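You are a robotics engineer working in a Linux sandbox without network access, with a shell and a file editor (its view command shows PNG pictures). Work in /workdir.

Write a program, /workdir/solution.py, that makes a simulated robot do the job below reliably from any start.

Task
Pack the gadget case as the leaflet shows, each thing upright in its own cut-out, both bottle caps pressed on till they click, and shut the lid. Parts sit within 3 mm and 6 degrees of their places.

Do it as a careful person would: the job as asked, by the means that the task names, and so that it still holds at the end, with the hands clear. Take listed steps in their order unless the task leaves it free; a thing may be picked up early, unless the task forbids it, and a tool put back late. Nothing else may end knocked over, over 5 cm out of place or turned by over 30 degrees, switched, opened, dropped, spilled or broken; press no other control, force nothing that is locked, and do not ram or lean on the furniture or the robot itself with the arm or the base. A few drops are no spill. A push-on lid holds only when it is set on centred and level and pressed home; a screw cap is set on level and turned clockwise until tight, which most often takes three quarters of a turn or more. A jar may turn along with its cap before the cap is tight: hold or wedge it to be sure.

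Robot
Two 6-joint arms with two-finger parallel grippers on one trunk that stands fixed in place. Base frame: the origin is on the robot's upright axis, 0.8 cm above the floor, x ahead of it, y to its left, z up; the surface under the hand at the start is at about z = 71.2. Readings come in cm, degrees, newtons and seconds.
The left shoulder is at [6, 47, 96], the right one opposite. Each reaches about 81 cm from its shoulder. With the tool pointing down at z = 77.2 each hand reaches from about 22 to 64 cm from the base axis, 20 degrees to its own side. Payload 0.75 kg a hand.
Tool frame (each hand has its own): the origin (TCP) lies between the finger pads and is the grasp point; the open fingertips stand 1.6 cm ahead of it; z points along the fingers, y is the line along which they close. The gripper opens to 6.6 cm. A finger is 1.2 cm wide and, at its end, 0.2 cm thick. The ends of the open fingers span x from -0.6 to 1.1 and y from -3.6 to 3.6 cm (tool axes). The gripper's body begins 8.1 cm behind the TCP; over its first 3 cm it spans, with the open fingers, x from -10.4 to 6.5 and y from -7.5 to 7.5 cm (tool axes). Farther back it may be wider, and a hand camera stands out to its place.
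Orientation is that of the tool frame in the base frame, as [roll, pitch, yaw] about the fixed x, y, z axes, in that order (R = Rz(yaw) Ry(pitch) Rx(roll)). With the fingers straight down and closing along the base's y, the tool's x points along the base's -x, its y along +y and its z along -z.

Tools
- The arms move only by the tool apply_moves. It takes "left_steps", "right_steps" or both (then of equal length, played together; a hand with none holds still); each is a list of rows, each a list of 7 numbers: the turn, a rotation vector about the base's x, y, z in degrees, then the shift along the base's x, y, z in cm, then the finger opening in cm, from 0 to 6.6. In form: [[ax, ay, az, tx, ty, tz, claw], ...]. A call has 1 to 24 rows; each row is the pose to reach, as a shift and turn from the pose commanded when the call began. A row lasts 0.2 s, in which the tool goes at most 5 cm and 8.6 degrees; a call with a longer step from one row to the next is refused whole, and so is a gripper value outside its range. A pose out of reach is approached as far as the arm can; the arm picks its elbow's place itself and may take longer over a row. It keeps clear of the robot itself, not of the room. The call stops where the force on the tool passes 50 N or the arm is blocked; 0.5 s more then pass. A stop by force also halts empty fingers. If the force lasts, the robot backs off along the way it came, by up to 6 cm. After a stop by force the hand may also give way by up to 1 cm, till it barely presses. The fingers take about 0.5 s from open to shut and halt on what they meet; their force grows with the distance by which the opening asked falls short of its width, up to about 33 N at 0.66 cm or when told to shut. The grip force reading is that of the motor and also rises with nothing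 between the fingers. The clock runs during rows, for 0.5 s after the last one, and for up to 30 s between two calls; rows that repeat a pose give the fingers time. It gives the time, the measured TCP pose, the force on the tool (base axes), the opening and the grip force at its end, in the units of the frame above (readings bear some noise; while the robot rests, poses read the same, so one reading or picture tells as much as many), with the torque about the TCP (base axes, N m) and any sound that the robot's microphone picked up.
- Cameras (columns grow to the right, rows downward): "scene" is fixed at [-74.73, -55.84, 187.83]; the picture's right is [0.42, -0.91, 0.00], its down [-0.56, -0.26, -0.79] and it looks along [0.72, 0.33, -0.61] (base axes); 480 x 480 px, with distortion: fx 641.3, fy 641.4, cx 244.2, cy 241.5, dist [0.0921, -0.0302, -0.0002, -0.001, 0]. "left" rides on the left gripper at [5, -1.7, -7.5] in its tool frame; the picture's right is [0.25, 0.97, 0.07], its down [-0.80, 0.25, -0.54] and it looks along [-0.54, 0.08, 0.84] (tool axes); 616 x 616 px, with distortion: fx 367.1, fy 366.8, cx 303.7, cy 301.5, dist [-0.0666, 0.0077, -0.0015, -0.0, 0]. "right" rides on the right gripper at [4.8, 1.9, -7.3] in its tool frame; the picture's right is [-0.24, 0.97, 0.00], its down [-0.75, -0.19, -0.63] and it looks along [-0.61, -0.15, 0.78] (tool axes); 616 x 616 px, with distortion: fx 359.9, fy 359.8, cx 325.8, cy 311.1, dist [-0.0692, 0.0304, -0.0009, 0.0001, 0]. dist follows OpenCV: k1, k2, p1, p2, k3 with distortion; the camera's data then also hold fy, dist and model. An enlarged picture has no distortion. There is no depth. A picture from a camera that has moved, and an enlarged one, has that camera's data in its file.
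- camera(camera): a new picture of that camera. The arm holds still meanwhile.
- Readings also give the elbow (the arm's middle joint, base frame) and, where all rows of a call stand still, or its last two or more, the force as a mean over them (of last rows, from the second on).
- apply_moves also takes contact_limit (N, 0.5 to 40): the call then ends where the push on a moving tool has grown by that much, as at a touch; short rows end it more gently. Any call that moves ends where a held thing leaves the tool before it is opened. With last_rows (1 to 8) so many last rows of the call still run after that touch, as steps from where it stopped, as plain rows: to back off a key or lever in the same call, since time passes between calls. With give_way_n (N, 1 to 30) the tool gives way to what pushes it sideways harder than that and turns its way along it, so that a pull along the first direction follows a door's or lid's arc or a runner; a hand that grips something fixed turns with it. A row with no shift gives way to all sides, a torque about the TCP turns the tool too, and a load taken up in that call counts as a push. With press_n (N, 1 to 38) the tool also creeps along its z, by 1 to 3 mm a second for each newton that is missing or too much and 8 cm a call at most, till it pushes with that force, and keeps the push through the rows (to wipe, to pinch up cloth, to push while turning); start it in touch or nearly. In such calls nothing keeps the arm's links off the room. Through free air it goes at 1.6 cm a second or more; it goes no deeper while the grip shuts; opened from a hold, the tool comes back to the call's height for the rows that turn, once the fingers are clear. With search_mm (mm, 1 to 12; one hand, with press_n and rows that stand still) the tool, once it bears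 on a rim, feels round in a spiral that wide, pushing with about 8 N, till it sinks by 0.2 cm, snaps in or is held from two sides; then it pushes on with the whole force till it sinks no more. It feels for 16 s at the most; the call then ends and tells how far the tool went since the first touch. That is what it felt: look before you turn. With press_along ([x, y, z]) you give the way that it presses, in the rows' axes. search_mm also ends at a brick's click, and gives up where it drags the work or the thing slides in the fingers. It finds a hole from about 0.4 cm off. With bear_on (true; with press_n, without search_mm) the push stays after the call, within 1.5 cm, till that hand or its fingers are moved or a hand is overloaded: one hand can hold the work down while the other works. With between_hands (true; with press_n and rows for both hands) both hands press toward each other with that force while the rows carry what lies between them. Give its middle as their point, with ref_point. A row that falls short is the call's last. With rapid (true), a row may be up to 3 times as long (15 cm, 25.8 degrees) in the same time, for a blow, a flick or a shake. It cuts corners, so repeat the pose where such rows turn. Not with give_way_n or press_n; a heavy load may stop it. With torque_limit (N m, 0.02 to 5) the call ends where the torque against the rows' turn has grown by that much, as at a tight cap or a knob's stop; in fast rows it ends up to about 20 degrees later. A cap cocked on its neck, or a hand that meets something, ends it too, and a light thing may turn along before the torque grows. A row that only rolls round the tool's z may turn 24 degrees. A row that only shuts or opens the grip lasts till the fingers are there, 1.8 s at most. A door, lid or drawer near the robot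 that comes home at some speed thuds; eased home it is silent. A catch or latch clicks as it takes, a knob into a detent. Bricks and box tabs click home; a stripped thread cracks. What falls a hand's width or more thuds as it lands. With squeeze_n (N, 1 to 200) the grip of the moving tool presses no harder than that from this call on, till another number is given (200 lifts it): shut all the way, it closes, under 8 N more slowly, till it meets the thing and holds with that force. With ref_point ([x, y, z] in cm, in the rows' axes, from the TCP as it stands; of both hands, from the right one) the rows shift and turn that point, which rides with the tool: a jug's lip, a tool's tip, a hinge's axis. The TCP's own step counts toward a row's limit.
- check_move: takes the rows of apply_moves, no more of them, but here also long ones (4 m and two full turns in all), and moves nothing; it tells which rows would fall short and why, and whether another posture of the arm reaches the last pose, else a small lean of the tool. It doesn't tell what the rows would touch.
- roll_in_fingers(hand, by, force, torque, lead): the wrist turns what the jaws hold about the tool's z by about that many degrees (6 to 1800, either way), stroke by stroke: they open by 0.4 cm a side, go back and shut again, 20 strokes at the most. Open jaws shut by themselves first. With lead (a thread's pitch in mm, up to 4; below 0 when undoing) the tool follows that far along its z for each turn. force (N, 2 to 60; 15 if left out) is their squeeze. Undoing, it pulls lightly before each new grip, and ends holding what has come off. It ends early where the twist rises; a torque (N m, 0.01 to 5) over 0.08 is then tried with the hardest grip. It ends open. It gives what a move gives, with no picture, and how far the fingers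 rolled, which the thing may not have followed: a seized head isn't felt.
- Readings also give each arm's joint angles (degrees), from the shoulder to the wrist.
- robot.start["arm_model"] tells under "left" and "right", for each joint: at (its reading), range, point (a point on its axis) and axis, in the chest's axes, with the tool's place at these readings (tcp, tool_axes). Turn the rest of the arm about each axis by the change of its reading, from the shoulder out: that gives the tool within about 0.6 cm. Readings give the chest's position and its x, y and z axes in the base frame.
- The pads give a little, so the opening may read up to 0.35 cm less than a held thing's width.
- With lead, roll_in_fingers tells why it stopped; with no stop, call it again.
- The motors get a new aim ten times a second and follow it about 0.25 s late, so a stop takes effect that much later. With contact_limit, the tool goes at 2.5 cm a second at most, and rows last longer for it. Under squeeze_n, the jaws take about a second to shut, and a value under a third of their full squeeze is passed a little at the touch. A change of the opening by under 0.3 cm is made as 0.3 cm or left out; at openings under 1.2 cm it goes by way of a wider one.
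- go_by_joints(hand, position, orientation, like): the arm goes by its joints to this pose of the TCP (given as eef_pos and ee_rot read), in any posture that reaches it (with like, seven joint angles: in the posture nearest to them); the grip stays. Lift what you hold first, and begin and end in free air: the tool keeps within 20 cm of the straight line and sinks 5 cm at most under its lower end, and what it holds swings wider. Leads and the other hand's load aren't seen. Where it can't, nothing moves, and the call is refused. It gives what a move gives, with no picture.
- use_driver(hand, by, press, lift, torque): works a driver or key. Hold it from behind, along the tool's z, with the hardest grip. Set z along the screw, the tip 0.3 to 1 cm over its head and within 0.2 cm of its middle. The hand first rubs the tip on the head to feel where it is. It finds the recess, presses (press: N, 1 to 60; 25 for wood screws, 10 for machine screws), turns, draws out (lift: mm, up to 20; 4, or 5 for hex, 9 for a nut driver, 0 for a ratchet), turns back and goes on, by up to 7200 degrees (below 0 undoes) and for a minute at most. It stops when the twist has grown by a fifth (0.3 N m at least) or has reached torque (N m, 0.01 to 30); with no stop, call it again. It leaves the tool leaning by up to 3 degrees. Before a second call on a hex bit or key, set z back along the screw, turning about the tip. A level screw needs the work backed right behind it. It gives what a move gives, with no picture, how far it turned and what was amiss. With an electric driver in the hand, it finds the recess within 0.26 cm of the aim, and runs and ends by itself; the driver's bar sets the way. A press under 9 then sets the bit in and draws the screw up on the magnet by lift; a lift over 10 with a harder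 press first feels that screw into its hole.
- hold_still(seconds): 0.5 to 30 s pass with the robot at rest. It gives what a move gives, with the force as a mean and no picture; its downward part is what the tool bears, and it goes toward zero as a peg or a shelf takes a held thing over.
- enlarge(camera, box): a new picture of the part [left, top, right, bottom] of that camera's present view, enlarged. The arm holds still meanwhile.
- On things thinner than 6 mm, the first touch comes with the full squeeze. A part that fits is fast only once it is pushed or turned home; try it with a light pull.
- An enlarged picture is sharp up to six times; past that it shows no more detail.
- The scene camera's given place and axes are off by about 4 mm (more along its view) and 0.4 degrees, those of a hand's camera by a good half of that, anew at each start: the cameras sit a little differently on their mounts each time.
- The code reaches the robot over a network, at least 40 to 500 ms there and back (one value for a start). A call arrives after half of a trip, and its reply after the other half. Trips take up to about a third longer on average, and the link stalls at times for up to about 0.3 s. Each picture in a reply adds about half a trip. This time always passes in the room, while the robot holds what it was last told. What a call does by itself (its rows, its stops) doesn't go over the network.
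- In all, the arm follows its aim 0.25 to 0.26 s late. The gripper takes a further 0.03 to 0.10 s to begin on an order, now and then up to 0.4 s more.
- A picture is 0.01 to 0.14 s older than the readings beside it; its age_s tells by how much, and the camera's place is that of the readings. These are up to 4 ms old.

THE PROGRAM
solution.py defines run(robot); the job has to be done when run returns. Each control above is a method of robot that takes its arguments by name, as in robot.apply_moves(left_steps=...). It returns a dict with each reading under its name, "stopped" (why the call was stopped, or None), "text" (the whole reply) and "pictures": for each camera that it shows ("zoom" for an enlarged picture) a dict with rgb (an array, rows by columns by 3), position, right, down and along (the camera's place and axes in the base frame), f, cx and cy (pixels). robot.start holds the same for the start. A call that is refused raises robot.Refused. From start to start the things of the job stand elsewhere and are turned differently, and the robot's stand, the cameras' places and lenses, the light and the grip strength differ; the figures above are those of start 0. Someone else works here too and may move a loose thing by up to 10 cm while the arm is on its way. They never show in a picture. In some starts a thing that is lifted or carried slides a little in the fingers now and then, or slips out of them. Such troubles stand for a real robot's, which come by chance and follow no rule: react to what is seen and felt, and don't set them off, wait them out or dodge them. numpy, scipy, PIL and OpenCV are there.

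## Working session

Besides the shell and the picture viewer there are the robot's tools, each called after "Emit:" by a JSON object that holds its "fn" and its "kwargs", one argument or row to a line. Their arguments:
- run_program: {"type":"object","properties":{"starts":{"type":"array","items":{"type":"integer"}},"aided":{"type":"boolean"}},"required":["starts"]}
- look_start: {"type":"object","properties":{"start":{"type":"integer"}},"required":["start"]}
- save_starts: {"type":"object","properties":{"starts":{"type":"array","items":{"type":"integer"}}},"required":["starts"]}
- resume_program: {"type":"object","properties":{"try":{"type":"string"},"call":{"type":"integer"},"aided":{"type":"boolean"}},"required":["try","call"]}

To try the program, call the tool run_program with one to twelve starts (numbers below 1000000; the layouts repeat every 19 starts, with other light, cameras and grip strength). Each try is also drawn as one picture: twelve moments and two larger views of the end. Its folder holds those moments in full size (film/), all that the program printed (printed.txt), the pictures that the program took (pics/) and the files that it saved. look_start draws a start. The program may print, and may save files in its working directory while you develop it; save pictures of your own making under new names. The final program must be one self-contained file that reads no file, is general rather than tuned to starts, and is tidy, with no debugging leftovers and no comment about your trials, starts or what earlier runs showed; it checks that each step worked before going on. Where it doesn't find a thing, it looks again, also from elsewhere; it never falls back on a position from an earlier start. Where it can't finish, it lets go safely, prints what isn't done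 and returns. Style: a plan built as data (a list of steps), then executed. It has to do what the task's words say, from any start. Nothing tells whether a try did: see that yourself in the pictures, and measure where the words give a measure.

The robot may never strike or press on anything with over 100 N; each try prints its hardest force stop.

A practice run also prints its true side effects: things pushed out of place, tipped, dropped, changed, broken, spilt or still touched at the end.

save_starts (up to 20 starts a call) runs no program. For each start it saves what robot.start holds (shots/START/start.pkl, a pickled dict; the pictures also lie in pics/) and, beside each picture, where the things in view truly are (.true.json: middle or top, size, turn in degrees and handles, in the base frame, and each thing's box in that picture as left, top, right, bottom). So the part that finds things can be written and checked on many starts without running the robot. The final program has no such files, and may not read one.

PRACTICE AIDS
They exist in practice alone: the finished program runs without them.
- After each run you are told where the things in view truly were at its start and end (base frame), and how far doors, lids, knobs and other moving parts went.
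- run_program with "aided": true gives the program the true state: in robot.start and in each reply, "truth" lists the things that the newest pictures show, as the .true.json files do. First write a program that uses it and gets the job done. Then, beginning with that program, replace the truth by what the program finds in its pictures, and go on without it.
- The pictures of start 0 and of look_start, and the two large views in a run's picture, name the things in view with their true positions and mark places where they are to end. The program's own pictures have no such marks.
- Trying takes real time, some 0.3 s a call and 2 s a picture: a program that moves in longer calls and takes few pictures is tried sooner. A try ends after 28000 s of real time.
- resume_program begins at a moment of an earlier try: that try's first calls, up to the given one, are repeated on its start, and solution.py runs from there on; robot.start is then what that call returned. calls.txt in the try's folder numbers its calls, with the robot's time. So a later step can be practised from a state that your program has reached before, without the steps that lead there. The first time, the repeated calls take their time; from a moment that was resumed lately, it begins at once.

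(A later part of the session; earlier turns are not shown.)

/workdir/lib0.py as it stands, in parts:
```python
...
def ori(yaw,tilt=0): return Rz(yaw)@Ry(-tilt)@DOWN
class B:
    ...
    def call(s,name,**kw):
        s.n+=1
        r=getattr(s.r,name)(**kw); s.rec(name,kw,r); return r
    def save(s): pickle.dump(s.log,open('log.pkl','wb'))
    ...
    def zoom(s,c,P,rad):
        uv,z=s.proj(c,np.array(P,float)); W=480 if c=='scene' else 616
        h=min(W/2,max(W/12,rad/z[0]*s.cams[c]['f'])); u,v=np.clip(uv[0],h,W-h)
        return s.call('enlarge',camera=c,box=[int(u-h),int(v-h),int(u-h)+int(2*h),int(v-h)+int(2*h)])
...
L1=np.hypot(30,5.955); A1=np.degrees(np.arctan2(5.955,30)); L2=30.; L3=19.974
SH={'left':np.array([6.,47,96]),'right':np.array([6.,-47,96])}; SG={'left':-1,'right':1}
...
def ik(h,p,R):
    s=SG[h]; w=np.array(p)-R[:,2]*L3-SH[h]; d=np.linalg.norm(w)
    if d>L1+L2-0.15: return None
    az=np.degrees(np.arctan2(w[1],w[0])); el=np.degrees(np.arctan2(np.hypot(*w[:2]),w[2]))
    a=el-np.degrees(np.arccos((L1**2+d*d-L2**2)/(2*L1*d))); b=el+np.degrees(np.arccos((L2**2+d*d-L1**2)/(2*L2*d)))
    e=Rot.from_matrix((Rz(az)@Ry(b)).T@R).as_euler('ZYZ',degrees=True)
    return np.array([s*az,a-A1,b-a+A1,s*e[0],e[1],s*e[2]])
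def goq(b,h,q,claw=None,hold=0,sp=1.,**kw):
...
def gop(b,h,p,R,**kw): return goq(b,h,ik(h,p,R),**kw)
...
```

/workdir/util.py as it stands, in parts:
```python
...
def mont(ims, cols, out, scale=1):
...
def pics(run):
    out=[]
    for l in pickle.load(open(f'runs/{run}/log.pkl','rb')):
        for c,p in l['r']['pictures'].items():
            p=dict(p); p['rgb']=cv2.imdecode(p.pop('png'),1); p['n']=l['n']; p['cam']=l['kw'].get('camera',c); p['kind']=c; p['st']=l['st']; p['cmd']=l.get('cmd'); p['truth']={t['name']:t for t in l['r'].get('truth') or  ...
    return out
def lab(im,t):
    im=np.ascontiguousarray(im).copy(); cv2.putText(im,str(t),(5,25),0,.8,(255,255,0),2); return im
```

View /workdir/tmp/a.png

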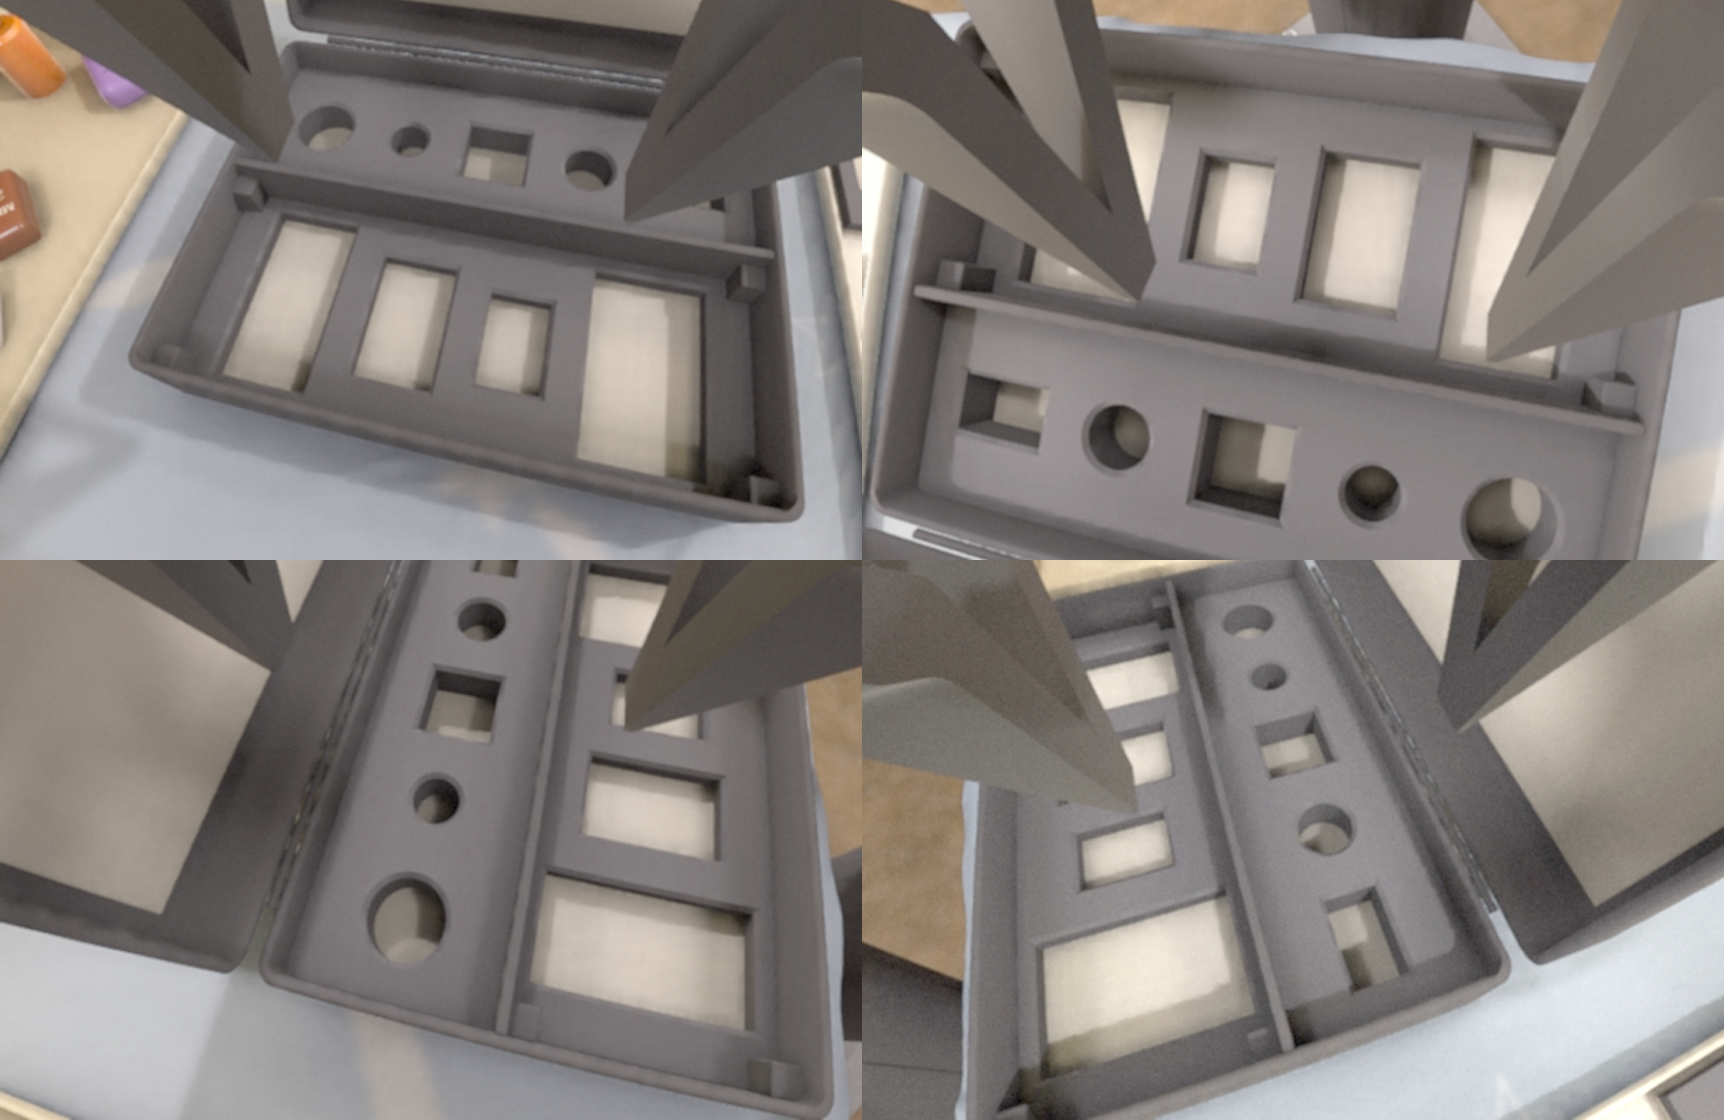

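```bash
cd /workdir
cat > geo.py <<'E'
import numpy as np, cv2
from scipy.spatial.transform import Rotation as Rot
def pose(p=(0,0,0),R=None):
    T=np.eye(4); T[:3,3]=p
    if R is not None: T[:3,:3]=R
    return T
def Rz(a): return Rot.from_euler('z',a,degrees=True).as_matrix()
def Ry(a): return Rot.from_euler('y',a,degrees=True).as_matrix()
def tf(T,P): return P@T[:3,:3].T+T[:3,3]
inv=np.linalg.inv
def twist(x): return pose(x[:3],cv2.Rodrigues(np.array(x[3:],float))[0])
def untwist(T): return np.r_[T[:3,3],Rot.from_matrix(T[:3,:3]).as_rotvec()]
def campose(p): 
    R=np.array([p['right'],p['down'],p['along']]).T
    return pose(p['position'],Rot.from_matrix(R).as_matrix())
def proj(p,X):
    z=np.maximum(X[...,2],.5); x=X[...,0]/z;y=X[...,1]/z
    k1,k2,p1,p2,_=p.get('dist',np.zeros(5)); r=np.minimum(x*x+y*y,2.5); g=1+k1*r+k2*r*r
    return np.stack([p['f']*(x*g+2*p1*x*y+p2*(r+2*x*x))+p['cx'],p.get('fy',p['f'])*(y*g+p1*(r+2*y*y)+2*p2*x*y)+p['cy']],-1)
def rect(p,T,z,xr,yr,res,s=1):
    xs=np.arange(xr[1],xr[0],-1/res);ys=np.arange(yr[1],yr[0],-1/res)
    X,Y=np.meshgrid(xs,ys,indexing='ij');uv=proj(p,tf(T,np.stack([X,Y,X*0+z],-1)*s)).astype(np.float32)
    im=cv2.remap(p['rgb'],uv[...,0],uv[...,1],cv2.INTER_CUBIC); im=(255*(im/255.)**.6).astype(np.uint8)
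    for x in range(int(xr[0]),int(xr[1])+1):
        cv2.putText(im,str(x),(0,int((xr[1]-x)*res)+4),0,.4,(255,0,0))
        for y in range(int(yr[0]),int(yr[1])+1):
            cv2.circle(im,(int((yr[1]-y)*res),int((xr[1]-x)*res)),1,(255,0,0) if x%5==0 or y%5==0 else (0,255,0),-1); cv2.putText(im,str(y),(int((yr[1]-y)*res)-8,12),0,.4,(255,0,0))
    return im
E
python3 -c "
from util import *
from geo import *
P={p['n']:p for p in pics('006_start1')}
p=P[7];T=inv(campose(p))@pose([42.9,2,71.33],Rz(3))
mont([rect(p,T,z,(-11,11),(-15,15),28,.9633) for z in (1.4,3.0,5.0)],2,'tmp/a.png')
"
```

```text
(no output)
```

View /workdir/tmp/a.png

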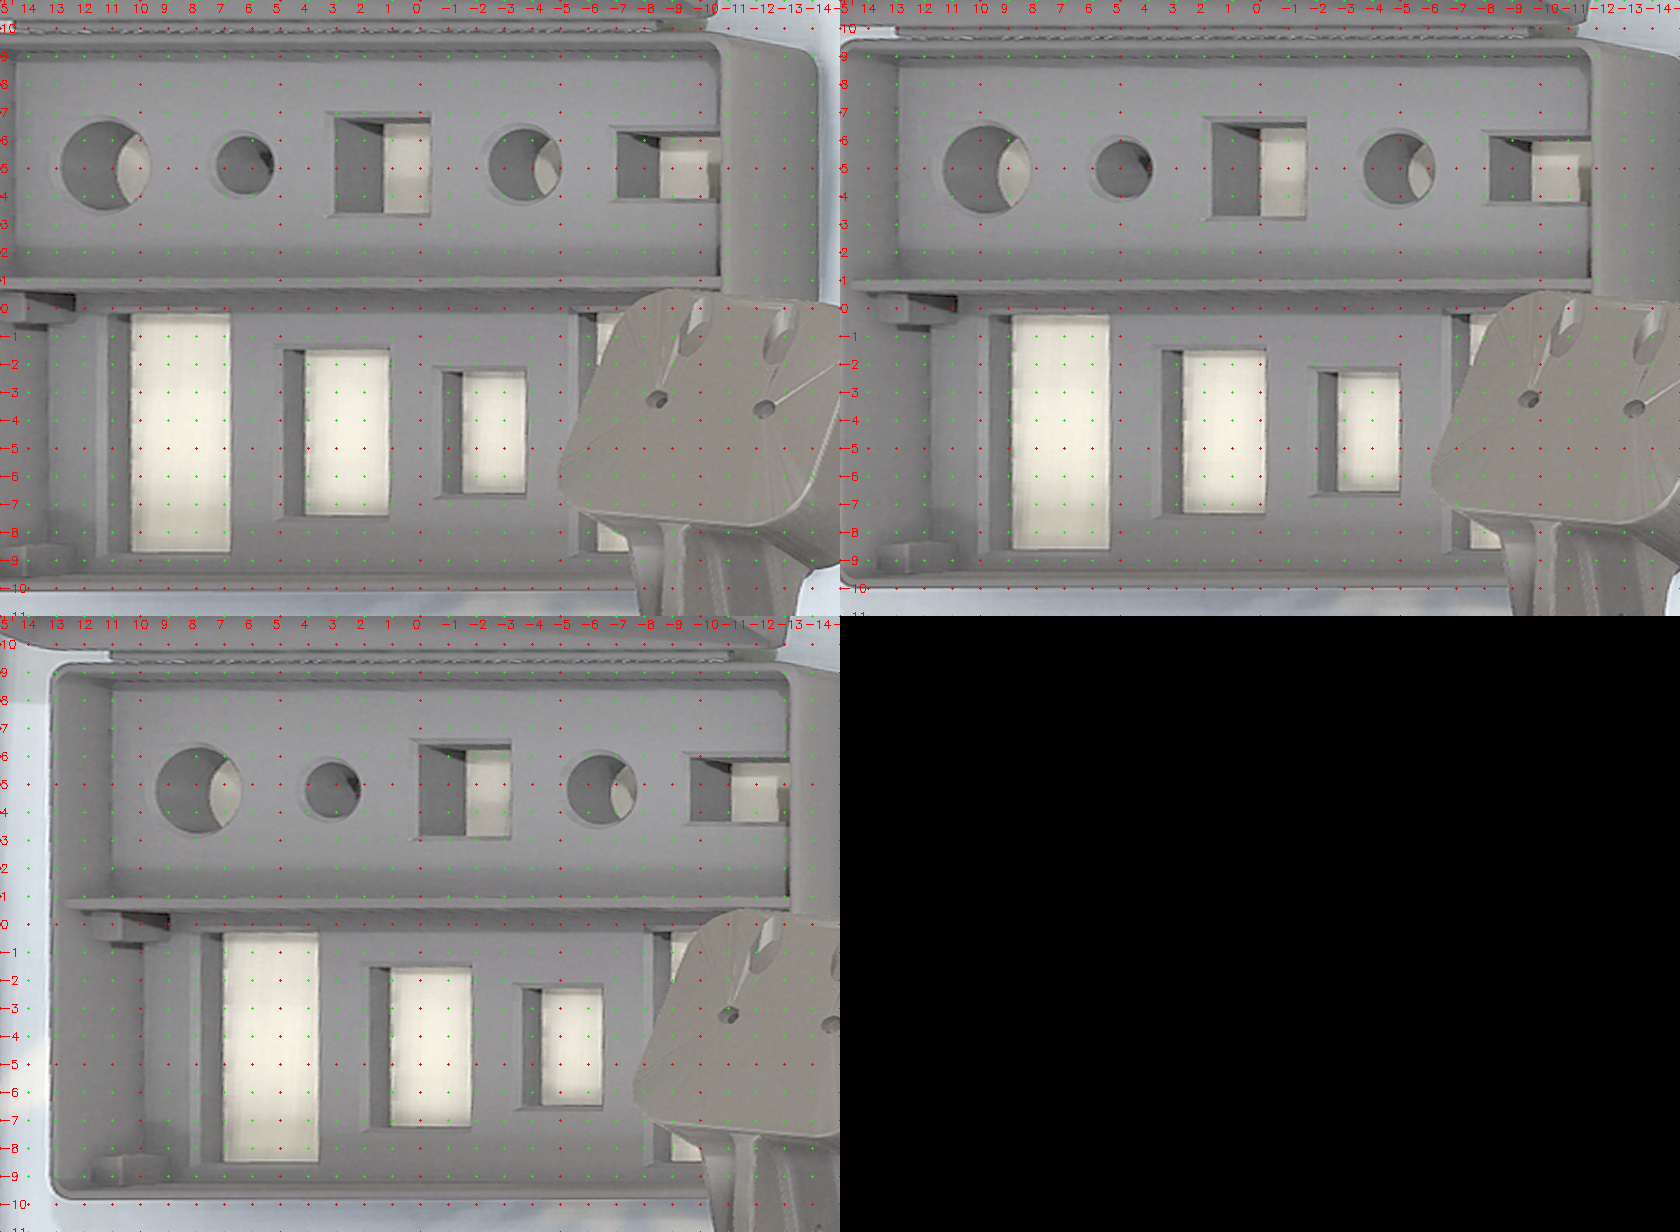

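```bash
cd /workdir; cat >> geo.py <<'E'
def loop(lx,ly,r=0,step=.3):
    """closed outline: points and outward normals"""
    P=[];N=[]
    for k,(sx,sy) in enumerate([(1,1),(-1,1),(-1,-1),(1,-1)]):
        c=np.array([sx*(lx/2-r),sy*(ly/2-r)])
        m=0 if r==0 else (8 if 2*r>=min(lx,ly)-1e-6 else 3)
        for a in (np.arange(m)+.5)/max(m,1)*np.pi/2+k*np.pi/2:
            n=np.array([np.cos(a),np.sin(a)]);P.append(c+r*n);N.append(n)
        a=(k+1)*np.pi/2;n=np.round([np.cos(a),np.sin(a)]);L=(lx if k%2==0 else ly)-2*r
        m=int(round(L)/step) if L>1e-6 else 0
        for t in (np.arange(m)+1)/(m+1): P.append(c+r*n+np.array([-n[1],n[0]])*L*t);N.append(n)
    return np.array(P),np.array(N)
def sample(im,uv):
    uv=uv.astype(np.float32); sh=uv.shape[:-1]; u=uv.reshape(len(uv),-1,2)
    return cv2.remap(im,u[...,0],u[...,1],cv2.INTER_LINEAR,borderMode=cv2.BORDER_REPLICATE).reshape(sh+im.shape[2:])
def boxhit(o,P,lo,hi):
    d=P-o; d=np.where(abs(d)<1e-9,1e-9,d); a=(np.array(lo)-o)/d;b=(np.array(hi)-o)/d
    t0=np.minimum(a,b).max(1);t1=np.maximum(a,b).min(1); L=np.linalg.norm(d,axis=1)
    return (np.minimum(t1,1)-np.maximum(t0,0))*L>.06
def toolpose(st,h): return pose(st[h+'_eef_pos'],Rot.from_euler('xyz',st[h+'_ee_rot'],degrees=True).as_matrix())
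def fingermask(p):
    m=np.zeros(p['rgb'].shape[:2],np.uint8)
    if p['cam']=='scene': return m
    h=p['cam'];T=inv(campose(p))@toolpose(p['st'],h);w=p['st'][h+'_grip_width']/2
    for s in(1,-1):
        V=np.array([[x,s*(w+y),z] for z,x0,x1,t in [(1.8,-.6,1.2,.4),(-2,-1.6,2.7,1.6),(-5,-2.2,3.6,2.6),(-8,-2.2,1,3)] for x in (x0,x1) for y in(-.15,t)])
        X=tf(T,V);X[:,2]=np.maximum(X[:,2],1)
        cv2.fillConvexPoly(m,cv2.convexHull(proj(p,X).astype(np.int32)),1)
    return m
E
cat > cal_case.py <<'E'
from util import *
from geo import *
import sys
np.set_printoptions(precision=3,suppress=True,linewidth=170)
G=dict(zf=.35,z1=1.3,z2=2.8,x1=-4.2,x2=5.2,cl=.1,clr=.1,y0=8.95,y1=2.95,y2=-2.35,y3=-8.45,y4=9.8,y5=4.9,y6=0.05,y7=-4.95,y8=-10.05,d0=.85,d1=1.15,zd=4.6,wall=.3,rc=.9,zr=4.9,zri=4.9,zb=.1,ch=.2,chz=.2,L=19.2,W=26.8,bias=0.)
H=[(8.4,4.2),(5.8,3.6),(4.2,2.8),(8.4,5.2),(3,0),(1.9,0),(3.2,3.2),(2.7,0),(2.2,3.6)]
def model(g):
    P=[];N=[];K=[];I=[]
    def add(p,n,z,k,i=-1): P.append(np.c_[p,np.full(len(p),z)]);N.append(np.c_[n,np.zeros(len(p))]);K.extend([k]*len(p));I.extend([i]*len(p))
    holes=[]
    for i,(a,b) in enumerate(H):
        c=np.array([g['x1' if i<4 else 'x2'],g[f'y{i}']]);z=g['z1' if i<4 else 'z2'];cl=g['cl' if b else 'clr']
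        for k,e,zz in [(0,cl,g['zf']),(1,cl,z),(2,cl+g['ch'],z+g['chz'])]:
            p,n=loop(a,b or a,0 if b else a/2);add(p+n*e+c,n,zz,k,i)
        holes.append((c,a/2+cl,b/2+cl if b else 0,z))
    p,n=loop(g['L'],g['W'],g['rc'],.5);add(p,n,g['zr'],3);add(p,n,g['zb'],4);add(p-n*g['wall'],n,g['zri'],5)
    y=np.arange(-12,12.1,.5)
    for x in (g['d0'],g['d1']): add(np.c_[y*0+x,y],np.c_[y*0+1,y*0],g['zd'],6)
    return np.concatenate(P),np.concatenate(N),np.array(K),np.array(I),holes
def inhole(h,Q,m=0):
    d=Q[:,:2]-h[0]
    return (abs(d[:,0])<h[1]-m)&(abs(d[:,1])<h[2]-m) if h[2] else np.hypot(*d.T)<h[1]-m
def visible(g,p,T,s):
    P,N,K,I,holes=model(g);o=inv(T)[:3,3]/s;ok=np.ones(len(P),bool);sg=np.zeros(len(P))
    at=lambda z:o+(P-o)*((z-o[2])/(P[:,2]-o[2]))[:,None]
    for i,h in enumerate(holes):
        ok&=~((I==i)&(K==0))|inhole(h,at(h[3]),.1)
        sg[(I==i)&(K==0)]=-1;sg[(I==i)&(K==1)&inhole(h,at(g['zf']),.05)]=-1
        ok&=~((I==i)&(K==1)&inhole(h,at(g['zf']),-.15)&(sg==0))
    face=((o-P)*N).sum(1)
    ok&=~((K==4)&(face<1));sg[K==4]=1;sg[(K==3)&(face<0)]=1; ok&=~((K==3)&(P[:,0]>9)&(abs(P[:,1])<12))
    ok&=~((K==2)&(face>-0.1*np.linalg.norm(o-P,axis=1)))
    for lo,hi in [((-9.6,-13.4,0),(-9.3,13.4,5)),((9.3,-13.4,0),(9.6,13.4,5)),((-9.6,-13.4,0),(9.6,-13.1,5)),((-9.6,13.1,0),(9.6,13.4,5)),((g['d0'],-13,0),(g['d1'],13,g['zd']))]:
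        ok&=~(boxhit(o,P,np.array(lo)-.1,np.array(hi)+.1)&(K<3))
    X=tf(T,P*s);uv=proj(p,X);W=p['rgb'].shape[0]
    ok&=(X[:,2]>2)&(uv>4).all(1)&(uv<W-5).all(1)
    if 'mask' not in p: p['mask']=fingermask(p);p['g']=cv2.GaussianBlur(p['rgb'].astype(np.float32).mean(2),(0,0),.7)
    ok&=sample(p['mask'],uv)==0
    t=proj(p,tf(T,(P+.01*np.cross([0,0,1],N))*s))-uv;t/=np.linalg.norm(t,axis=1)[:,None]+1e-12
    n=np.c_[-t[:,1],t[:,0]]
    return ok,uv,n,sg,P*s,K
def jac(p,T,P):
    u=proj(p,tf(T,P));return np.stack([(proj(p,tf(T@twist(e*1e-4),P))-u)/1e-4 for e in np.eye(6)],-1)
def measure(p,uv,n,sg,R):
    d=np.arange(-R-3,R+3.1,.5);t=np.c_[-n[:,1],n[:,0]]
    V=np.mean([sample(p['g'],uv[:,None]+d[None,:,None]*n[:,None]+k*t[:,None]) for k in (-3,-1.5,0,1.5,3)],0)
    D=np.gradient(V,axis=1)*2;D=np.where(sg[:,None]==0,abs(D),D*sg[:,None])
    pk=(D>np.roll(D,1,1))&(D>=np.roll(D,-1,1))&(abs(d)<=R)&(D>.9)
    S=np.where(pk,D*np.exp(-.5*(d/(R*.6))**2),0);j=S.argmax(1).clip(1,len(d)-2);i=np.arange(len(j))
    a,b,c=D[i,j-1],D[i,j],D[i,j+1]
    return d[j]+.25*(a-c)/np.minimum(a-2*b+c,-1e-6),np.where(S.max(1)>0,b*b/(b*b+4),0)
def search(g,p,T,s,sig):
    ok,uv,n,sg,P,K=visible(g,p,T,s);ok&=(sg!=0);P=P[ok][::2];n=(n*sg[:,None])[ok][::2]
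    im=np.log(cv2.resize(p['g'],None,fx=.25,fy=.25,interpolation=cv2.INTER_AREA)+15);gx=cv2.Sobel(im,5,1,0)/8;gy=cv2.Sobel(im,5,0,1)/8;m=np.hypot(gx,gy)+1e-6
    E=[np.minimum(m/.2,1)*np.clip((gx*np.cos(a)+gy*np.sin(a))/m,0,1)**12 for a in np.arange(16)*np.pi/8]
    b=np.round(np.arctan2(n[:,1],n[:,0])/np.pi*8).astype(int)%16;rng=np.random.default_rng(0)
    piv=pose([0,0,9. if p['cam']!='scene' else T[2,3]]);X=tf(inv(piv)@T,P);x=rng.normal(size=(3000,6))*sig
    for bl in (4,3,3,2,2,1.5,1.5,1,1,1,.7,.7):
        B=np.array([cv2.GaussianBlur(e,(0,0),bl)*bl for e in E])
        u=np.round(proj(p,np.einsum('kij,nj->kni',Rot.from_rotvec(x[:,3:]).as_matrix(),X)+x[:,None,:3]+piv[:3,3])/4-.375).astype(int).clip(0,len(im)-1)
        sc=B[b,u[...,1],u[...,0]].mean(1)-.002*((x/sig)**2).sum(1);top=x[np.argsort(-sc)[:40]]
        x=np.r_[top,top[rng.integers(0,20,700)]+rng.multivariate_normal(np.zeros(6),np.cov(top.T)*.5,700)]
    return piv@twist(top[0])@inv(piv)@T,sc.max()
def overlay(g,p):
    ok,uv,n,sg,P,K=visible(g,p,p['T'],p['s']);im=(255*(p['rgb']/255.)**.6).astype(np.uint8).copy()
    for u,k in zip(uv[ok],sg[ok]): cv2.circle(im,tuple((u*16).astype(int)),12,(255,0,0) if k else (0,255,0),-1,cv2.LINE_AA,4)
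    return im
def bundle(g,PS,free,R,its):
  for it in range(its):
    A=np.eye(len(free))*20;b=np.zeros(len(free));keep=[]
    P0=model(g)[0];dP=[(model({**g,k:g[k]+1e-4})[0]-P0) for k in free]
    for p in PS:
        T=p['T'];ok,uv,n,sg,P,K=visible(g,p,T,p['s']);uv,n,sg,P,K=uv[ok],n[ok],sg[ok],P[ok],K[ok]
        r,w=measure(p,uv,n,sg,R);r=r-sg*g['bias'];r=np.where(w>0,r,0);w=w/(1+(r/(R/4))**2)**2*np.where(K>=2,.25,1)*np.where(sg==0,.5,1)
        J=np.einsum('ni,nij->nj',n,jac(p,T,P));F=np.array([sg if k=='bias' else ((proj(p,tf(T,P+d[ok]*p['s']))-uv)*n).sum(1)/1e-4 for k,d in zip(free,dP)]).reshape(len(free),len(P)).T
        Hh=inv(J.T*w@J+np.diag([1,1,1,100,100,100]));C=J.T*w@F;e=J.T*w@r
        A+=F.T*w@F-C.T@Hh@C;b+=F.T*w@r-C.T@Hh@e;keep.append((Hh,C,e));p['rms']=np.sqrt((w*r*r).sum()/w.sum());p['cov']=Hh;p['res']=(r,w,K,sg)
    x=np.linalg.solve(A,b)
    for k,v in zip(free,x): g[k]+=v
    for p,(Hh,C,e) in zip(PS,keep): p['T']=p['T']@twist(Hh@(e-C@x))
if __name__=='__main__':
    PS=[p for p in pics('006_start1') if 6<=p['n']<=69]
    for p in PS:
        t=p['truth']['gadget case'];p['s']=.9633;p['W']=pose([*t['centre'][:2],71.33],Rz(t['yaw']+90))
        p['T'],sc=search(G,p,inv(campose(p))@p['W'],p['s'],np.array([.5,.5,.5,.05,.05,.05]) if p['cam']!='scene' else np.array([.7,.7,.7,.005,.005,.005]))
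    g=dict(G);free=[k for k in G if k not in('L','W','zf','bias')]
    bundle(g,PS,[],8,4);bundle(g,PS,[k for k in free if k[:2]!='ch'],6,5);bundle(g,PS,free,3.5,8);bundle(g,PS,free+['bias'],2.5,8)
    print({k:round(float(v),3) for k,v in g.items()})
    for p in PS:
        if p['cam']!='scene':
            E=p['W']@inv(p['T'])@inv(campose(p));tp=toolpose(p['st'],p['cam'])[:3,3]
            print(p['n'],p['cam'][0],'%.2f'%p['rms'],(tf(E,tp)-tp).round(2),np.degrees(untwist(E)[3:]).round(1))
    pickle.dump((g,PS),open('tmp/cal1.pkl','wb'))
    mont([overlay(g,p)[::-1,::-1][150:] for p in PS if p['n'] in (12,33,26,42)],2,'tmp/a.png',1.1)
E
rm -f tmp/a.png; time python3 cal_case.py
```

```text
{'zf': 0.35, 'z1': 1.259, 'z2': 2.463, 'x1': -4.199, 'x2': 5.205, 'cl': 0.075, 'clr': 0.058, 'y0': 8.852, 'y1': 2.913, 'y2': -2.336, 'y3': -8.373, 'y4': 9.996, 'y5': 5.088, 'y6': 0.284, 'y7': -4.898, 'y8': -9.82, 'd0': 0.814, 'd1': 1.173, 'zd': 4.407, 'wall': 0.403, 'rc': 0.856, 'zr': 4.54, 'zri': 4.905, 'zb': -0.057, 'ch': 0.204, 'chz': 0.208, 'L': 19.2, 'W': 26.8, 'bias': -0.053}
10 l 0.17 [-0.51 -0.33  0.03] [ 0.1 -1.6  0.9]
12 l 0.17 [-0.57 -0.46  0.05] [-0.4 -1.5  0.1]
14 l 0.18 [-0.7  -0.61  0.01] [-0.8 -1.4 -0.3]
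16 l 0.17 [-0.69 -0.54  0.07] [-0.7 -1.5  0.1]
18 l 0.21 [-0.71 -0.64  0.02] [-0.7 -1.2 -0.1]
20 l 0.17 [-0.57 -0.18 -0.04] [-0.7 -0.9  0.2]
22 l 0.16 [-0.52 -0.2   0.06] [-0.6 -1.2  0.3]
24 l 0.21 [-0.09  0.1  -0.16] [ 0.1 -1.1  0.6]
26 l 0.21 [ 0.03 -0.01  0.05] [-0.  -1.7  0.8]
28 l 0.18 [-0.47 -0.25  0.04] [-0.  -1.6  1. ]
31 l 0.20 [-0.04 -1.01  0.4 ] [-1.2 -1.4  0.3]
33 l 0.18 [-0.2  -1.05  0.41] [-1.3 -1.1 -0.1]
35 l 0.19 [-0.29 -1.13  0.37] [-1.5 -0.9 -0.4]
37 l 0.21 [-0.02 -0.99  0.42] [-1.2 -1.4  0.3]
42 r 0.18 [-0.94  0.75  0.06] [ 3.4  0.2 -1.9]
44 r 0.27 [-0.54  0.69 -0.07] [ 3.8  1.1 -2.8]
46 r 0.37 [-0.69  0.4   0.58] [ 8.3  2.9 -2.5]
48 r 0.19 [-1.09  0.74 -0.05] [ 4.   0.6 -1.7]
50 r 0.25 [-1.66  0.77  0.01] [ 4.  -3.9 -1.6]
52 r 0.23 [-0.54  0.39  0.27] [ 3.7  0.1 -2.6]
54 r 0.17 [-0.81  0.5   0.23] [ 3.7  0.4 -2.5]
56 r 0.20 [-0.06  0.21  0.17] [ 2.5 -0.5 -3.6]
58 r 0.19 [-0.49  0.45 -0.02] [ 3.1 -0.6 -2.6]
60 r 0.19 [-0.87  0.69  0.03] [ 3.4  0.1 -2.2]
63 r 0.21 [-0.85  0.61 -0.01] [ 4.1  0.8 -1.3]
65 r 0.36 [-0.36  0.87  0.45] [ 2.5  2.4 -0.3]
67 r 0.33 [-0.49  0.69  0.06] [ 3.1  2.9 -0.5]
69 r 0.21 [-0.85  0.61 -0.02] [ 4.1  0.7 -1.4]
real	0m23.893s
user	0m23.465s
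sys	0m0.484s
```

View /workdir/tmp/a.png

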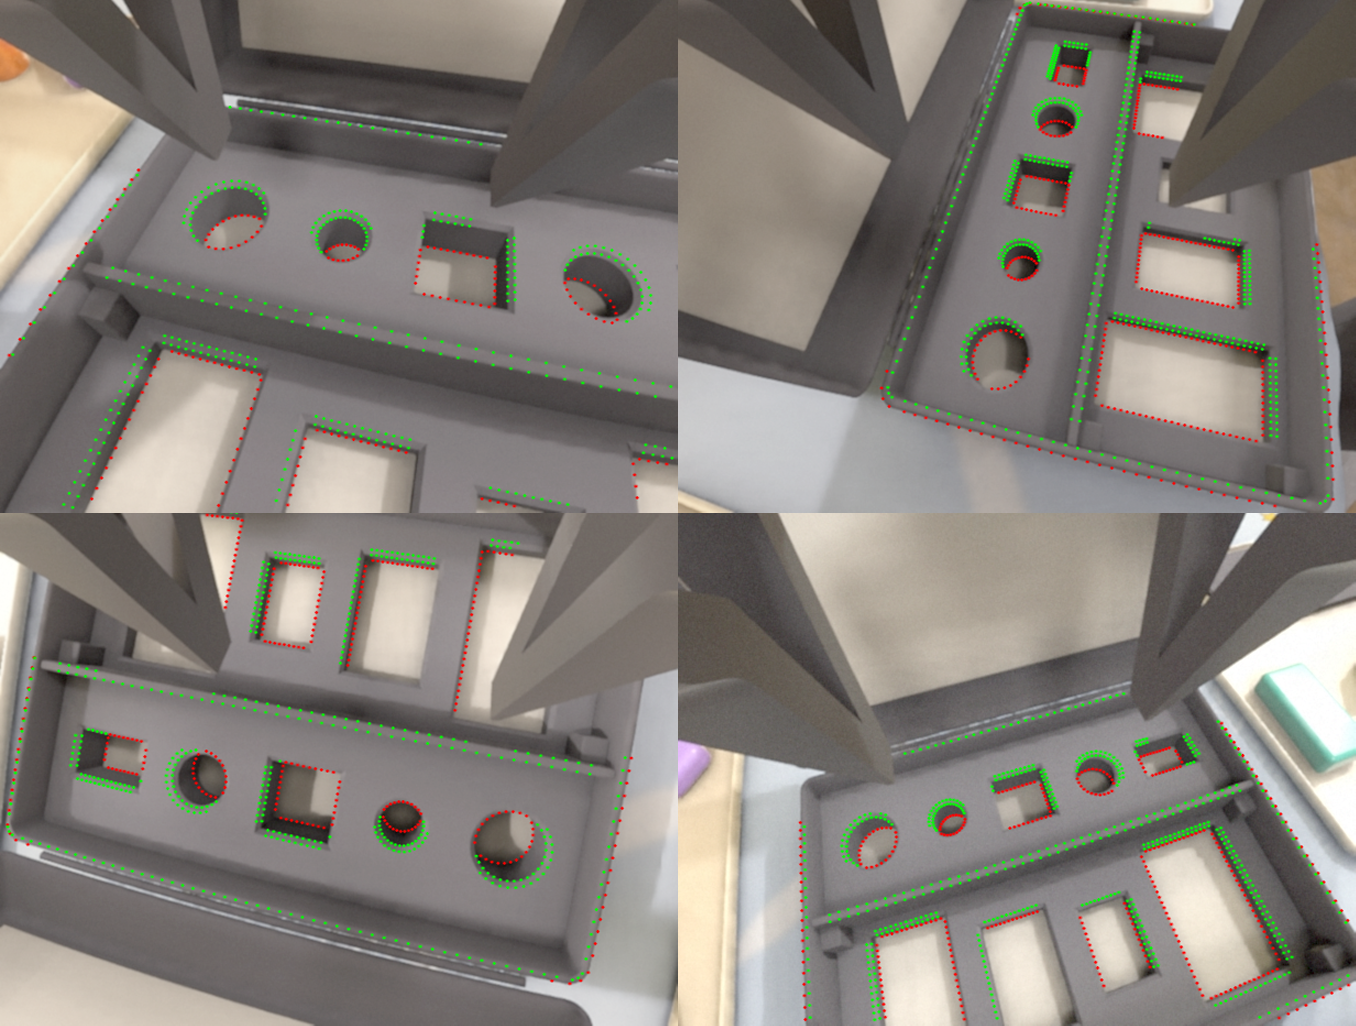

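```bash
cd /workdir; cat > kin_fit.py <<'E'
from cal_case import *
import lib0
from lib0 import SH,SG,L1,L2,L3,A1
def chain(h,q):
    s=SG[h];O=[];A=[]
    R=Rz(s*q[0]);O+=[SH[h],SH[h]];A+=[s*R[:,2],R[:,1]];p=SH[h]+R@Ry(q[1]+A1)@[0,0,L1];O.append(p);A.append(R[:,1])
    R=R@Ry(q[1]+q[2]);p=p+R@[0,0,L2];O+=[p,p,p];A.append(s*R[:,2]);R=R@Rz(s*q[3]);A.append(R[:,1]);R=R@Ry(q[4]);A.append(s*R[:,2]);R=R@Rz(s*q[5])
    return pose(p+R[:,2]*L3,R),np.array(O),np.array(A)
def feats(p):
    h=p['cam'];Tt=toolpose(p['st'],h);q=lib0.ik(h,Tt[:3,3],Tt[:3,:3]);qc=lib0.ik(h,*p['cmd'][h]);T,O,A=chain(h,q);t=T[:3,3];R=T[:3,:3]
    J=np.c_[np.cross(A,t-O),A].T
    masses=[(.8,(O[1]+O[2]*2)/3,1),(.75,(O[2]+O[3])/2,2),(.85,tf(T,np.array([-1.5,0,-11.])),5)]
    tau=np.array([sum(m*9.81*np.cross(c-O[j],[0,0,-1])@A[j]/100 for m,c,k in masses if j<=k) for j in range(6)])
    c=campose(p)[:3,3];d=np.radians(1);rot=lambda ax,o:np.c_[np.cross(ax,t-o),ax].T;tr=lambda ax:np.c_[ax,0*ax].T
    p['tau']=tau;p['q']=q;p['qc']=qc
    U=np.array([O[2]-O[1],O[3]-O[2]])/30
    return dict(off=J*d*[.5,1,1,2,2,2],sag=(J*tau*d*[0,.2,.3,2,2,5])[:,1:],back=(J*np.tanh(tau/[1,.1,.1,.05,.05,.01])*d*.5)[:,3:],
      hyst=J*np.clip((qc-q+[0,1.5,.4,0,0,0])/[.3,1,1,.3,.3,.4],-1,1)*d*.3,
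      mt=tr(R.T)*.25,mr=rot(R.T,c)*d*.25,world=np.c_[tr(np.eye(3))*.04,rot(np.array([[0,0,1.]]),p['W'][:3,3])*d*.3],
      base=np.c_[tr(np.eye(3))*.3,rot(np.eye(3)[:2],O[0])*d*.3],link=tr(U)*.2,
      axes=np.c_[rot(np.array([np.cross(A[3],A[4]),np.cross(A[4],A[5])]),O[3]),rot(U,O[2])]*d*.5,
      hand=rot(R.T,t)*d*2)
def err(p):
    E=p['W']@inv(p['T'])@inv(campose(p));tp=toolpose(p['st'],p['cam'])[:3,3]
    return np.r_[tf(E,tp)-tp,untwist(E)[3:]]
def regress(S,keys,verbose=False):
    F=[feats(p) for p in S];w=np.tile([1/.05]*3+[1/np.radians(.12)]*3,len(S))
    X=np.concatenate([np.concatenate([f[k] for k in keys],1) for f in F])*w[:,None];y=np.concatenate([err(p) for p in S])*w
    x=np.linalg.solve(X.T@X+np.eye(X.shape[1]),X.T@y);r=((y-X@x)/w).reshape(-1,6);r[:,3:]*=57.3
    print(keys,np.sqrt((r**2).mean(0)),'prior %.1f'%(x@x))
    if verbose:
        i=0
        for k in keys: n=F[0][k].shape[1];print('   ',k,x[i:i+n].round(1));i+=n
    return r
if __name__=='__main__':
    g,PS=pickle.load(open('tmp/cal1.pkl','rb'));PS=[p for p in PS if p['n'] not in (44,46,50,65,67)]
    bundle(g,PS,[k for k in g if k!='zf'],3,10);print({k:round(float(v),3) for k,v in g.items()})
    pickle.dump((g,PS),open('tmp/cal2.pkl','wb'))
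    for h in SH:
        S=[p for p in PS if p['cam']==h and p['n']>10]
        for k in ([],['sag'],['sag','back'],['sag','hyst'],['sag','base'],['sag','hand']): regress(S,['off','mt','mr','world']+k)
        print(regress(S,['off','mt','mr','world','sag','back','hyst','base','link','axes','hand'],True).round(2))
E
python3 kin_fit.py
```

```text
{'zf': 0.35, 'z1': 1.255, 'z2': 2.456, 'x1': -4.182, 'x2': 5.204, 'cl': 0.07, 'clr': 0.055, 'y0': 8.834, 'y1': 2.907, 'y2': -2.326, 'y3': -8.352, 'y4': 9.974, 'y5': 5.077, 'y6': 0.285, 'y7': -4.884, 'y8': -9.794, 'd0': 0.824, 'd1': 1.183, 'zd': 4.396, 'wall': 0.377, 'rc': 0.812, 'zr': 4.541, 'zri': 4.896, 'zb': -0.061, 'ch': 0.204, 'chz': 0.206, 'L': 19.111, 'W': 26.725, 'bias': -0.033}
['off', 'mt', 'mr', 'world'] [0.039 0.056 0.024 0.11  0.084 0.168] prior 14.6
['off', 'mt', 'mr', 'world', 'sag'] [0.027 0.05  0.027 0.1   0.085 0.156] prior 17.4
['off', 'mt', 'mr', 'world', 'sag', 'back'] [0.028 0.049 0.026 0.1   0.087 0.118] prior 16.4
['off', 'mt', 'mr', 'world', 'sag', 'hyst'] [0.028 0.045 0.026 0.108 0.089 0.136] prior 16.4
['off', 'mt', 'mr', 'world', 'sag', 'base'] [0.019 0.037 0.015 0.069 0.073 0.141] prior 13.7
['off', 'mt', 'mr', 'world', 'sag', 'hand'] [0.027 0.05  0.027 0.101 0.086 0.155] prior 17.0
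['off', 'mt', 'mr', 'world', 'sag', 'back', 'hyst', 'base', 'link', 'axes', 'hand'] [0.019 0.033 0.016 0.063 0.07  0.086] prior 12.5
    off [ 0.5  0.1 -0.7 -0.8 -0.4  0.3]
    mt [ 1.4  0.7 -1.3]
    mr [-0.1  0.  -0.1]
    world [-0.2 -0.1 -0.1  1.1]
    sag [0.1 0.4 0.  0.1 0.1]
    back [ 0.1 -0.   0.8]
    hyst [ 0.2 -0.  -0.   0.2  0.1 -0.1]
    base [-1.3 -0.8 -1.  -0.9  0.3]
    link [-0.5  0.1]
    axes [-0.1  0.  -0.4  0.2]
    hand [ 0.  -0.  -0.3]
[[ 0.02 -0.01  0.02  0.02  0.06 -0.08]
 [ 0.02  0.02 -0.03  0.04 -0.11 -0.09]
 [-0.01 -0.02  0.   -0.03  0.01 -0.15]
 [ 0.   -0.08 -0.01  0.11  0.14 -0.02]
 [-0.01  0.02 -0.01 -0.07  0.06  0.04]
 [ 0.03  0.05  0.03 -0.05 -0.09  0.12]
 [-0.03  0.01  0.   -0.07 -0.09 -0.12]
 [-0.02  0.01  0.01 -0.05 -0.01  0.06]
 [-0.01  0.04 -0.02  0.03  0.06  0.12]
 [ 0.01 -0.04 -0.02  0.04 -0.02  0.02]
 [-0.02  0.02  0.01 -0.03 -0.02  0.12]
 [-0.03 -0.01 -0.01 -0.1  -0.05  0.04]
 [ 0.03 -0.01  0.01  0.1   0.02  0.  ]]
['off', 'mt', 'mr', 'world'] [0.079 0.08  0.063 0.104 0.114 0.128] prior 41.7
['off', 'mt', 'mr', 'world', 'sag'] [0.069 0.068 0.049 0.138 0.132 0.085] prior 34.7
['off', 'mt', 'mr', 'world', 'sag', 'back'] [0.068 0.069 0.049 0.137 0.131 0.089] prior 34.2
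['off', 'mt', 'mr', 'world', 'sag', 'hyst'] [0.065 0.062 0.046 0.161 0.106 0.088] prior 31.7
['off', 'mt', 'mr', 'world', 'sag', 'base'] [0.027 0.016 0.028 0.052 0.06  0.033] prior 12.6
['off', 'mt', 'mr', 'world', 'sag', 'hand'] [0.069 0.068 0.049 0.139 0.13  0.086] prior 33.9
['off', 'mt', 'mr', 'world', 'sag', 'back', 'hyst', 'base', 'link', 'axes', 'hand'] [0.02  0.019 0.012 0.05  0.048 0.038] prior 11.0
    off [ 0.3  0.   0.   0.7 -1.3  0.5]
    mt [ 0.8  0.  -0.7]
    mr [0.  0.1 0.1]
    world [-0.2 -0.2 -0.1 -0.5]
    sag [-0.  -0.  -0.1 -0.1 -0. ]
    back [ 0.1 -0.2 -0.1]
    hyst [ 0.2  0.1  0.1 -0.2  0.1 -0.1]
    base [-1.6 -1.3 -1.   0.9  0.4]
    link [-0.4 -0.2]
    axes [-0.3 -0.2 -0.1  0.2]
    hand [0.  0.1 0.5]
[[-0.02  0.02  0.   -0.01  0.03  0.03]
 [-0.01  0.    0.02 -0.08  0.02 -0.06]
 [ 0.    0.02 -0.01 -0.02  0.08  0.04]
 [-0.02  0.02  0.01 -0.02 -0.1  -0.04]
 [ 0.03 -0.01 -0.02  0.05  0.02 -0.02]
 [ 0.01 -0.03 -0.02  0.04  0.01 -0.05]
 [ 0.03 -0.03 -0.01  0.1  -0.03  0.02]
 [-0.02  0.    0.   -0.04 -0.02  0.03]
 [-0.01 -0.    0.    0.01 -0.04  0.01]]
```

```bash
cd /workdir
cat >> lib0.py <<'E'
def lookq(b,h,target,yaw,tilt,dist,flip=False,off=(0,-0.3),**kw):
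    for extra in (0,5,10,15,20,25):
        R=ori(yaw,tilt+extra)
        if flip: R=R@Rz(180)
        t,Rc=b.mount[h]; d=R@Rc@np.array([off[0],off[1],1]); d/=np.linalg.norm(d)
        q=ik(h,np.array(target)-d*dist-R@t,R)
        if not(q is None or abs(q[5])>172 or q[1]>69 or q[4]>124 or q[2]<24): goq(b,h,q,hold=2,**kw); return True
    print('skip',h,yaw,tilt,flip); return False
def survey(robot,zoom):
    b=B(robot)
    for h in SH:
        p,R=np.array([24.,-SG[h]*45,102]),ori(0)
        b.call('go_by_joints',hand=h,position=p.tolist(),orientation=[180,0,180]); b.cmd[h]=(p,R)
    b.call('camera',camera='scene'); b.zoom('scene',[47,0,76],32)
    for h in SH:
        s=SG[h]
        for dx,dy,y,t,d,f in [(-2,0,0,0,32,0),(-2,-3*s,0,20,20,0),(-1,0,45*s,20,24,0),(-2,-3*s,90*s,10,27,0),(-7,-3*s,0,28,30,1),(-2,0,0,5,30,0)]:
            c=b.truth['gadget case']; C=np.array(c['centre']); yaw=c['yaw']+90
            if lookq(b,h,C+Rz(yaw)@[dx,dy,0],yaw+y,t,d,f): b.call('camera',camera=h)
        if zoom:
            for y in (0,45*s,90*s):
                if lookq(b,h,C+Rz(yaw)@[11,0,9],yaw+y,35,42): b.call('camera',camera=h)
        mine=lambda:[t for n,t in b.truth.items() if n!='gadget case' and (Rz(-yaw)@(t['centre']-C))[1]*s<0]
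        M=np.array([t['centre'] for t in mine()]); M=(M.min(0)+M.max(0))/2
        for k,(y,t,d) in enumerate([(0,-5,34),(60,0,32),(-60,0,32)]+[(0,40,36)]*zoom):
            if lookq(b,h,M,y,t,d):
                b.call('camera',camera=h)
                if zoom:
                    for t in mine(): b.zoom(h,t['centre'],max(t['size'])/2+2.5); b.log[-1]['r']['pictures']['zoom']['of']=t['name']
                if k==0:
                    for cl in (4,2): goq(b,h,ik(h,*b.cmd[h]),claw=cl,hold=4); b.call('camera',camera=h)
                    b.claw[h]=6.6
        gop(b,h,[24.,-s*45,102],ori(0))
    b.save()
E
cat lib0.py > solution.py; echo "
def run(robot): survey(robot,1)" >> solution.py
```

```text
(no output)
```

Emit:
{"fn": "run_program", "kwargs": {
  "starts": [9],
  "aided": true
}}

```text
start 9: the program ran to its end; ended at 130 s after 126 calls; force stops 0; side effects: none; picture: runs/007_start9/film.png
truly, at the start (base frame, cm): gadget case middle [46.5, 5.9, 75.2], turned -77.0 degrees; foam insert middle [63.7, -20.3, 75.1], turned 111.0 degrees; mini battery bank middle [43.7, -16.7, 74.3], turned -75.0 degrees; folding charger middle [34.6, 28.7, 74.4], turned 109.0 degrees; fast charger middle [40.0, 46.1, 74.4], turned 48.0 degrees; travel mouse middle [51.0, 46.5, 74.5], turned -94.0 degrees; cologne bottle middle [52.0, 38.7, 76.3], turned -27.0 degrees; lip balm middle [58.0, -26.0, 76.4], turned 142.0 degrees; travel adaptor middle [34.3, 45.1, 75.7], turned -51.0 degrees; mini flashlight middle [53.7, -25.1, 76.5], turned -98.0 degrees; body mist bottle middle [42.6, 38.7, 76.2], turned -169.0 degrees; earbud case middle [54.0, 27.9, 74.3], turned 1.0 degrees; card reader middle [45.5, -25.0, 74.1], turned 70.0 degrees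; cable reel middle [33.9, 35.0, 74.2], turned 149.0 degrees; mint tin middle [45.2, 26.3, 74.1], turned 107.0 degrees; cologne cap middle [50.1, -34.2, 73.9], turned -72.0 degrees
truly, at the end (base frame, cm): gadget case middle [46.5, 5.9, 75.2], turned -77.0 degrees; foam insert middle [63.7, -20.3, 75.1], turned 111.0 degrees; mini battery bank middle [43.7, -16.7, 74.3], turned -75.0 degrees; folding charger middle [34.6, 28.7, 74.4], turned 109.0 degrees; fast charger middle [40.0, 46.1, 74.4], turned 48.0 degrees; travel mouse middle [51.0, 46.5, 74.5], turned -94.0 degrees; cologne bottle middle [52.0, 38.7, 76.3], turned -27.0 degrees; lip balm middle [58.0, -26.0, 76.4], turned 142.0 degrees; travel adaptor middle [34.3, 45.1, 75.7], turned -51.0 degrees; mini flashlight middle [53.7, -25.1, 76.5], turned -98.0 degrees; body mist bottle middle [42.6, 38.7, 76.2], turned -169.0 degrees; earbud case middle [54.0, 27.9, 74.3], turned 1.0 degrees; card reader middle [45.5, -25.0, 74.1], turned 70.0 degrees; cable reel middle [33.9, 35.0, 74.2], turned 149.0 degrees; mint tin middle [45.2, 26.3, 74.1], turned 107.0 degrees; cologne cap middle [50.1, -34.2, 73.9], turned -72.0 degrees
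skip right 103.0 35 False
```

```bash
cd /workdir; rm -f tmp/*.png; python3 -c "
from util import *
P=pics('007_start9')
D={}
for p in P:
    if 'of' in p: D.setdefault(p['of'],[]).append(p)
print({k:[p['n'] for p in v] for k,v in D.items()})
mont([v[i]['rgb'][::-1,::-1] for k,v in D.items() for i in (0,-1)],8,'tmp/a.png',.38)
mont([lab(p['rgb'][::-1,::-1],p['n']) for p in P[5:] if 'of' not in p],10,'tmp/b.png',.3)
"
```

```text
{'folding charger': [26, 41, 52, 63], 'fast charger': [27, 42, 53, 64], 'travel mouse': [28, 43, 54, 65], 'cologne bottle': [29, 44, 55, 66], 'travel adaptor': [30, 45, 56, 67], 'body mist bottle': [31, 46, 57, 68], 'earbud case': [32, 47, 58, 69], 'cable reel': [33, 48, 59, 70], 'mint tin': [34, 49, 60, 71], 'foam insert': [92, 104, 112, 120], 'mini battery bank': [93, 105, 113, 121], 'lip balm': [94, 106, 114, 122], 'mini flashlight': [95, 107, 115, 123], 'card reader': [96, 108, 116, 124], 'cologne cap': [97, 109, 117, 125]}
```

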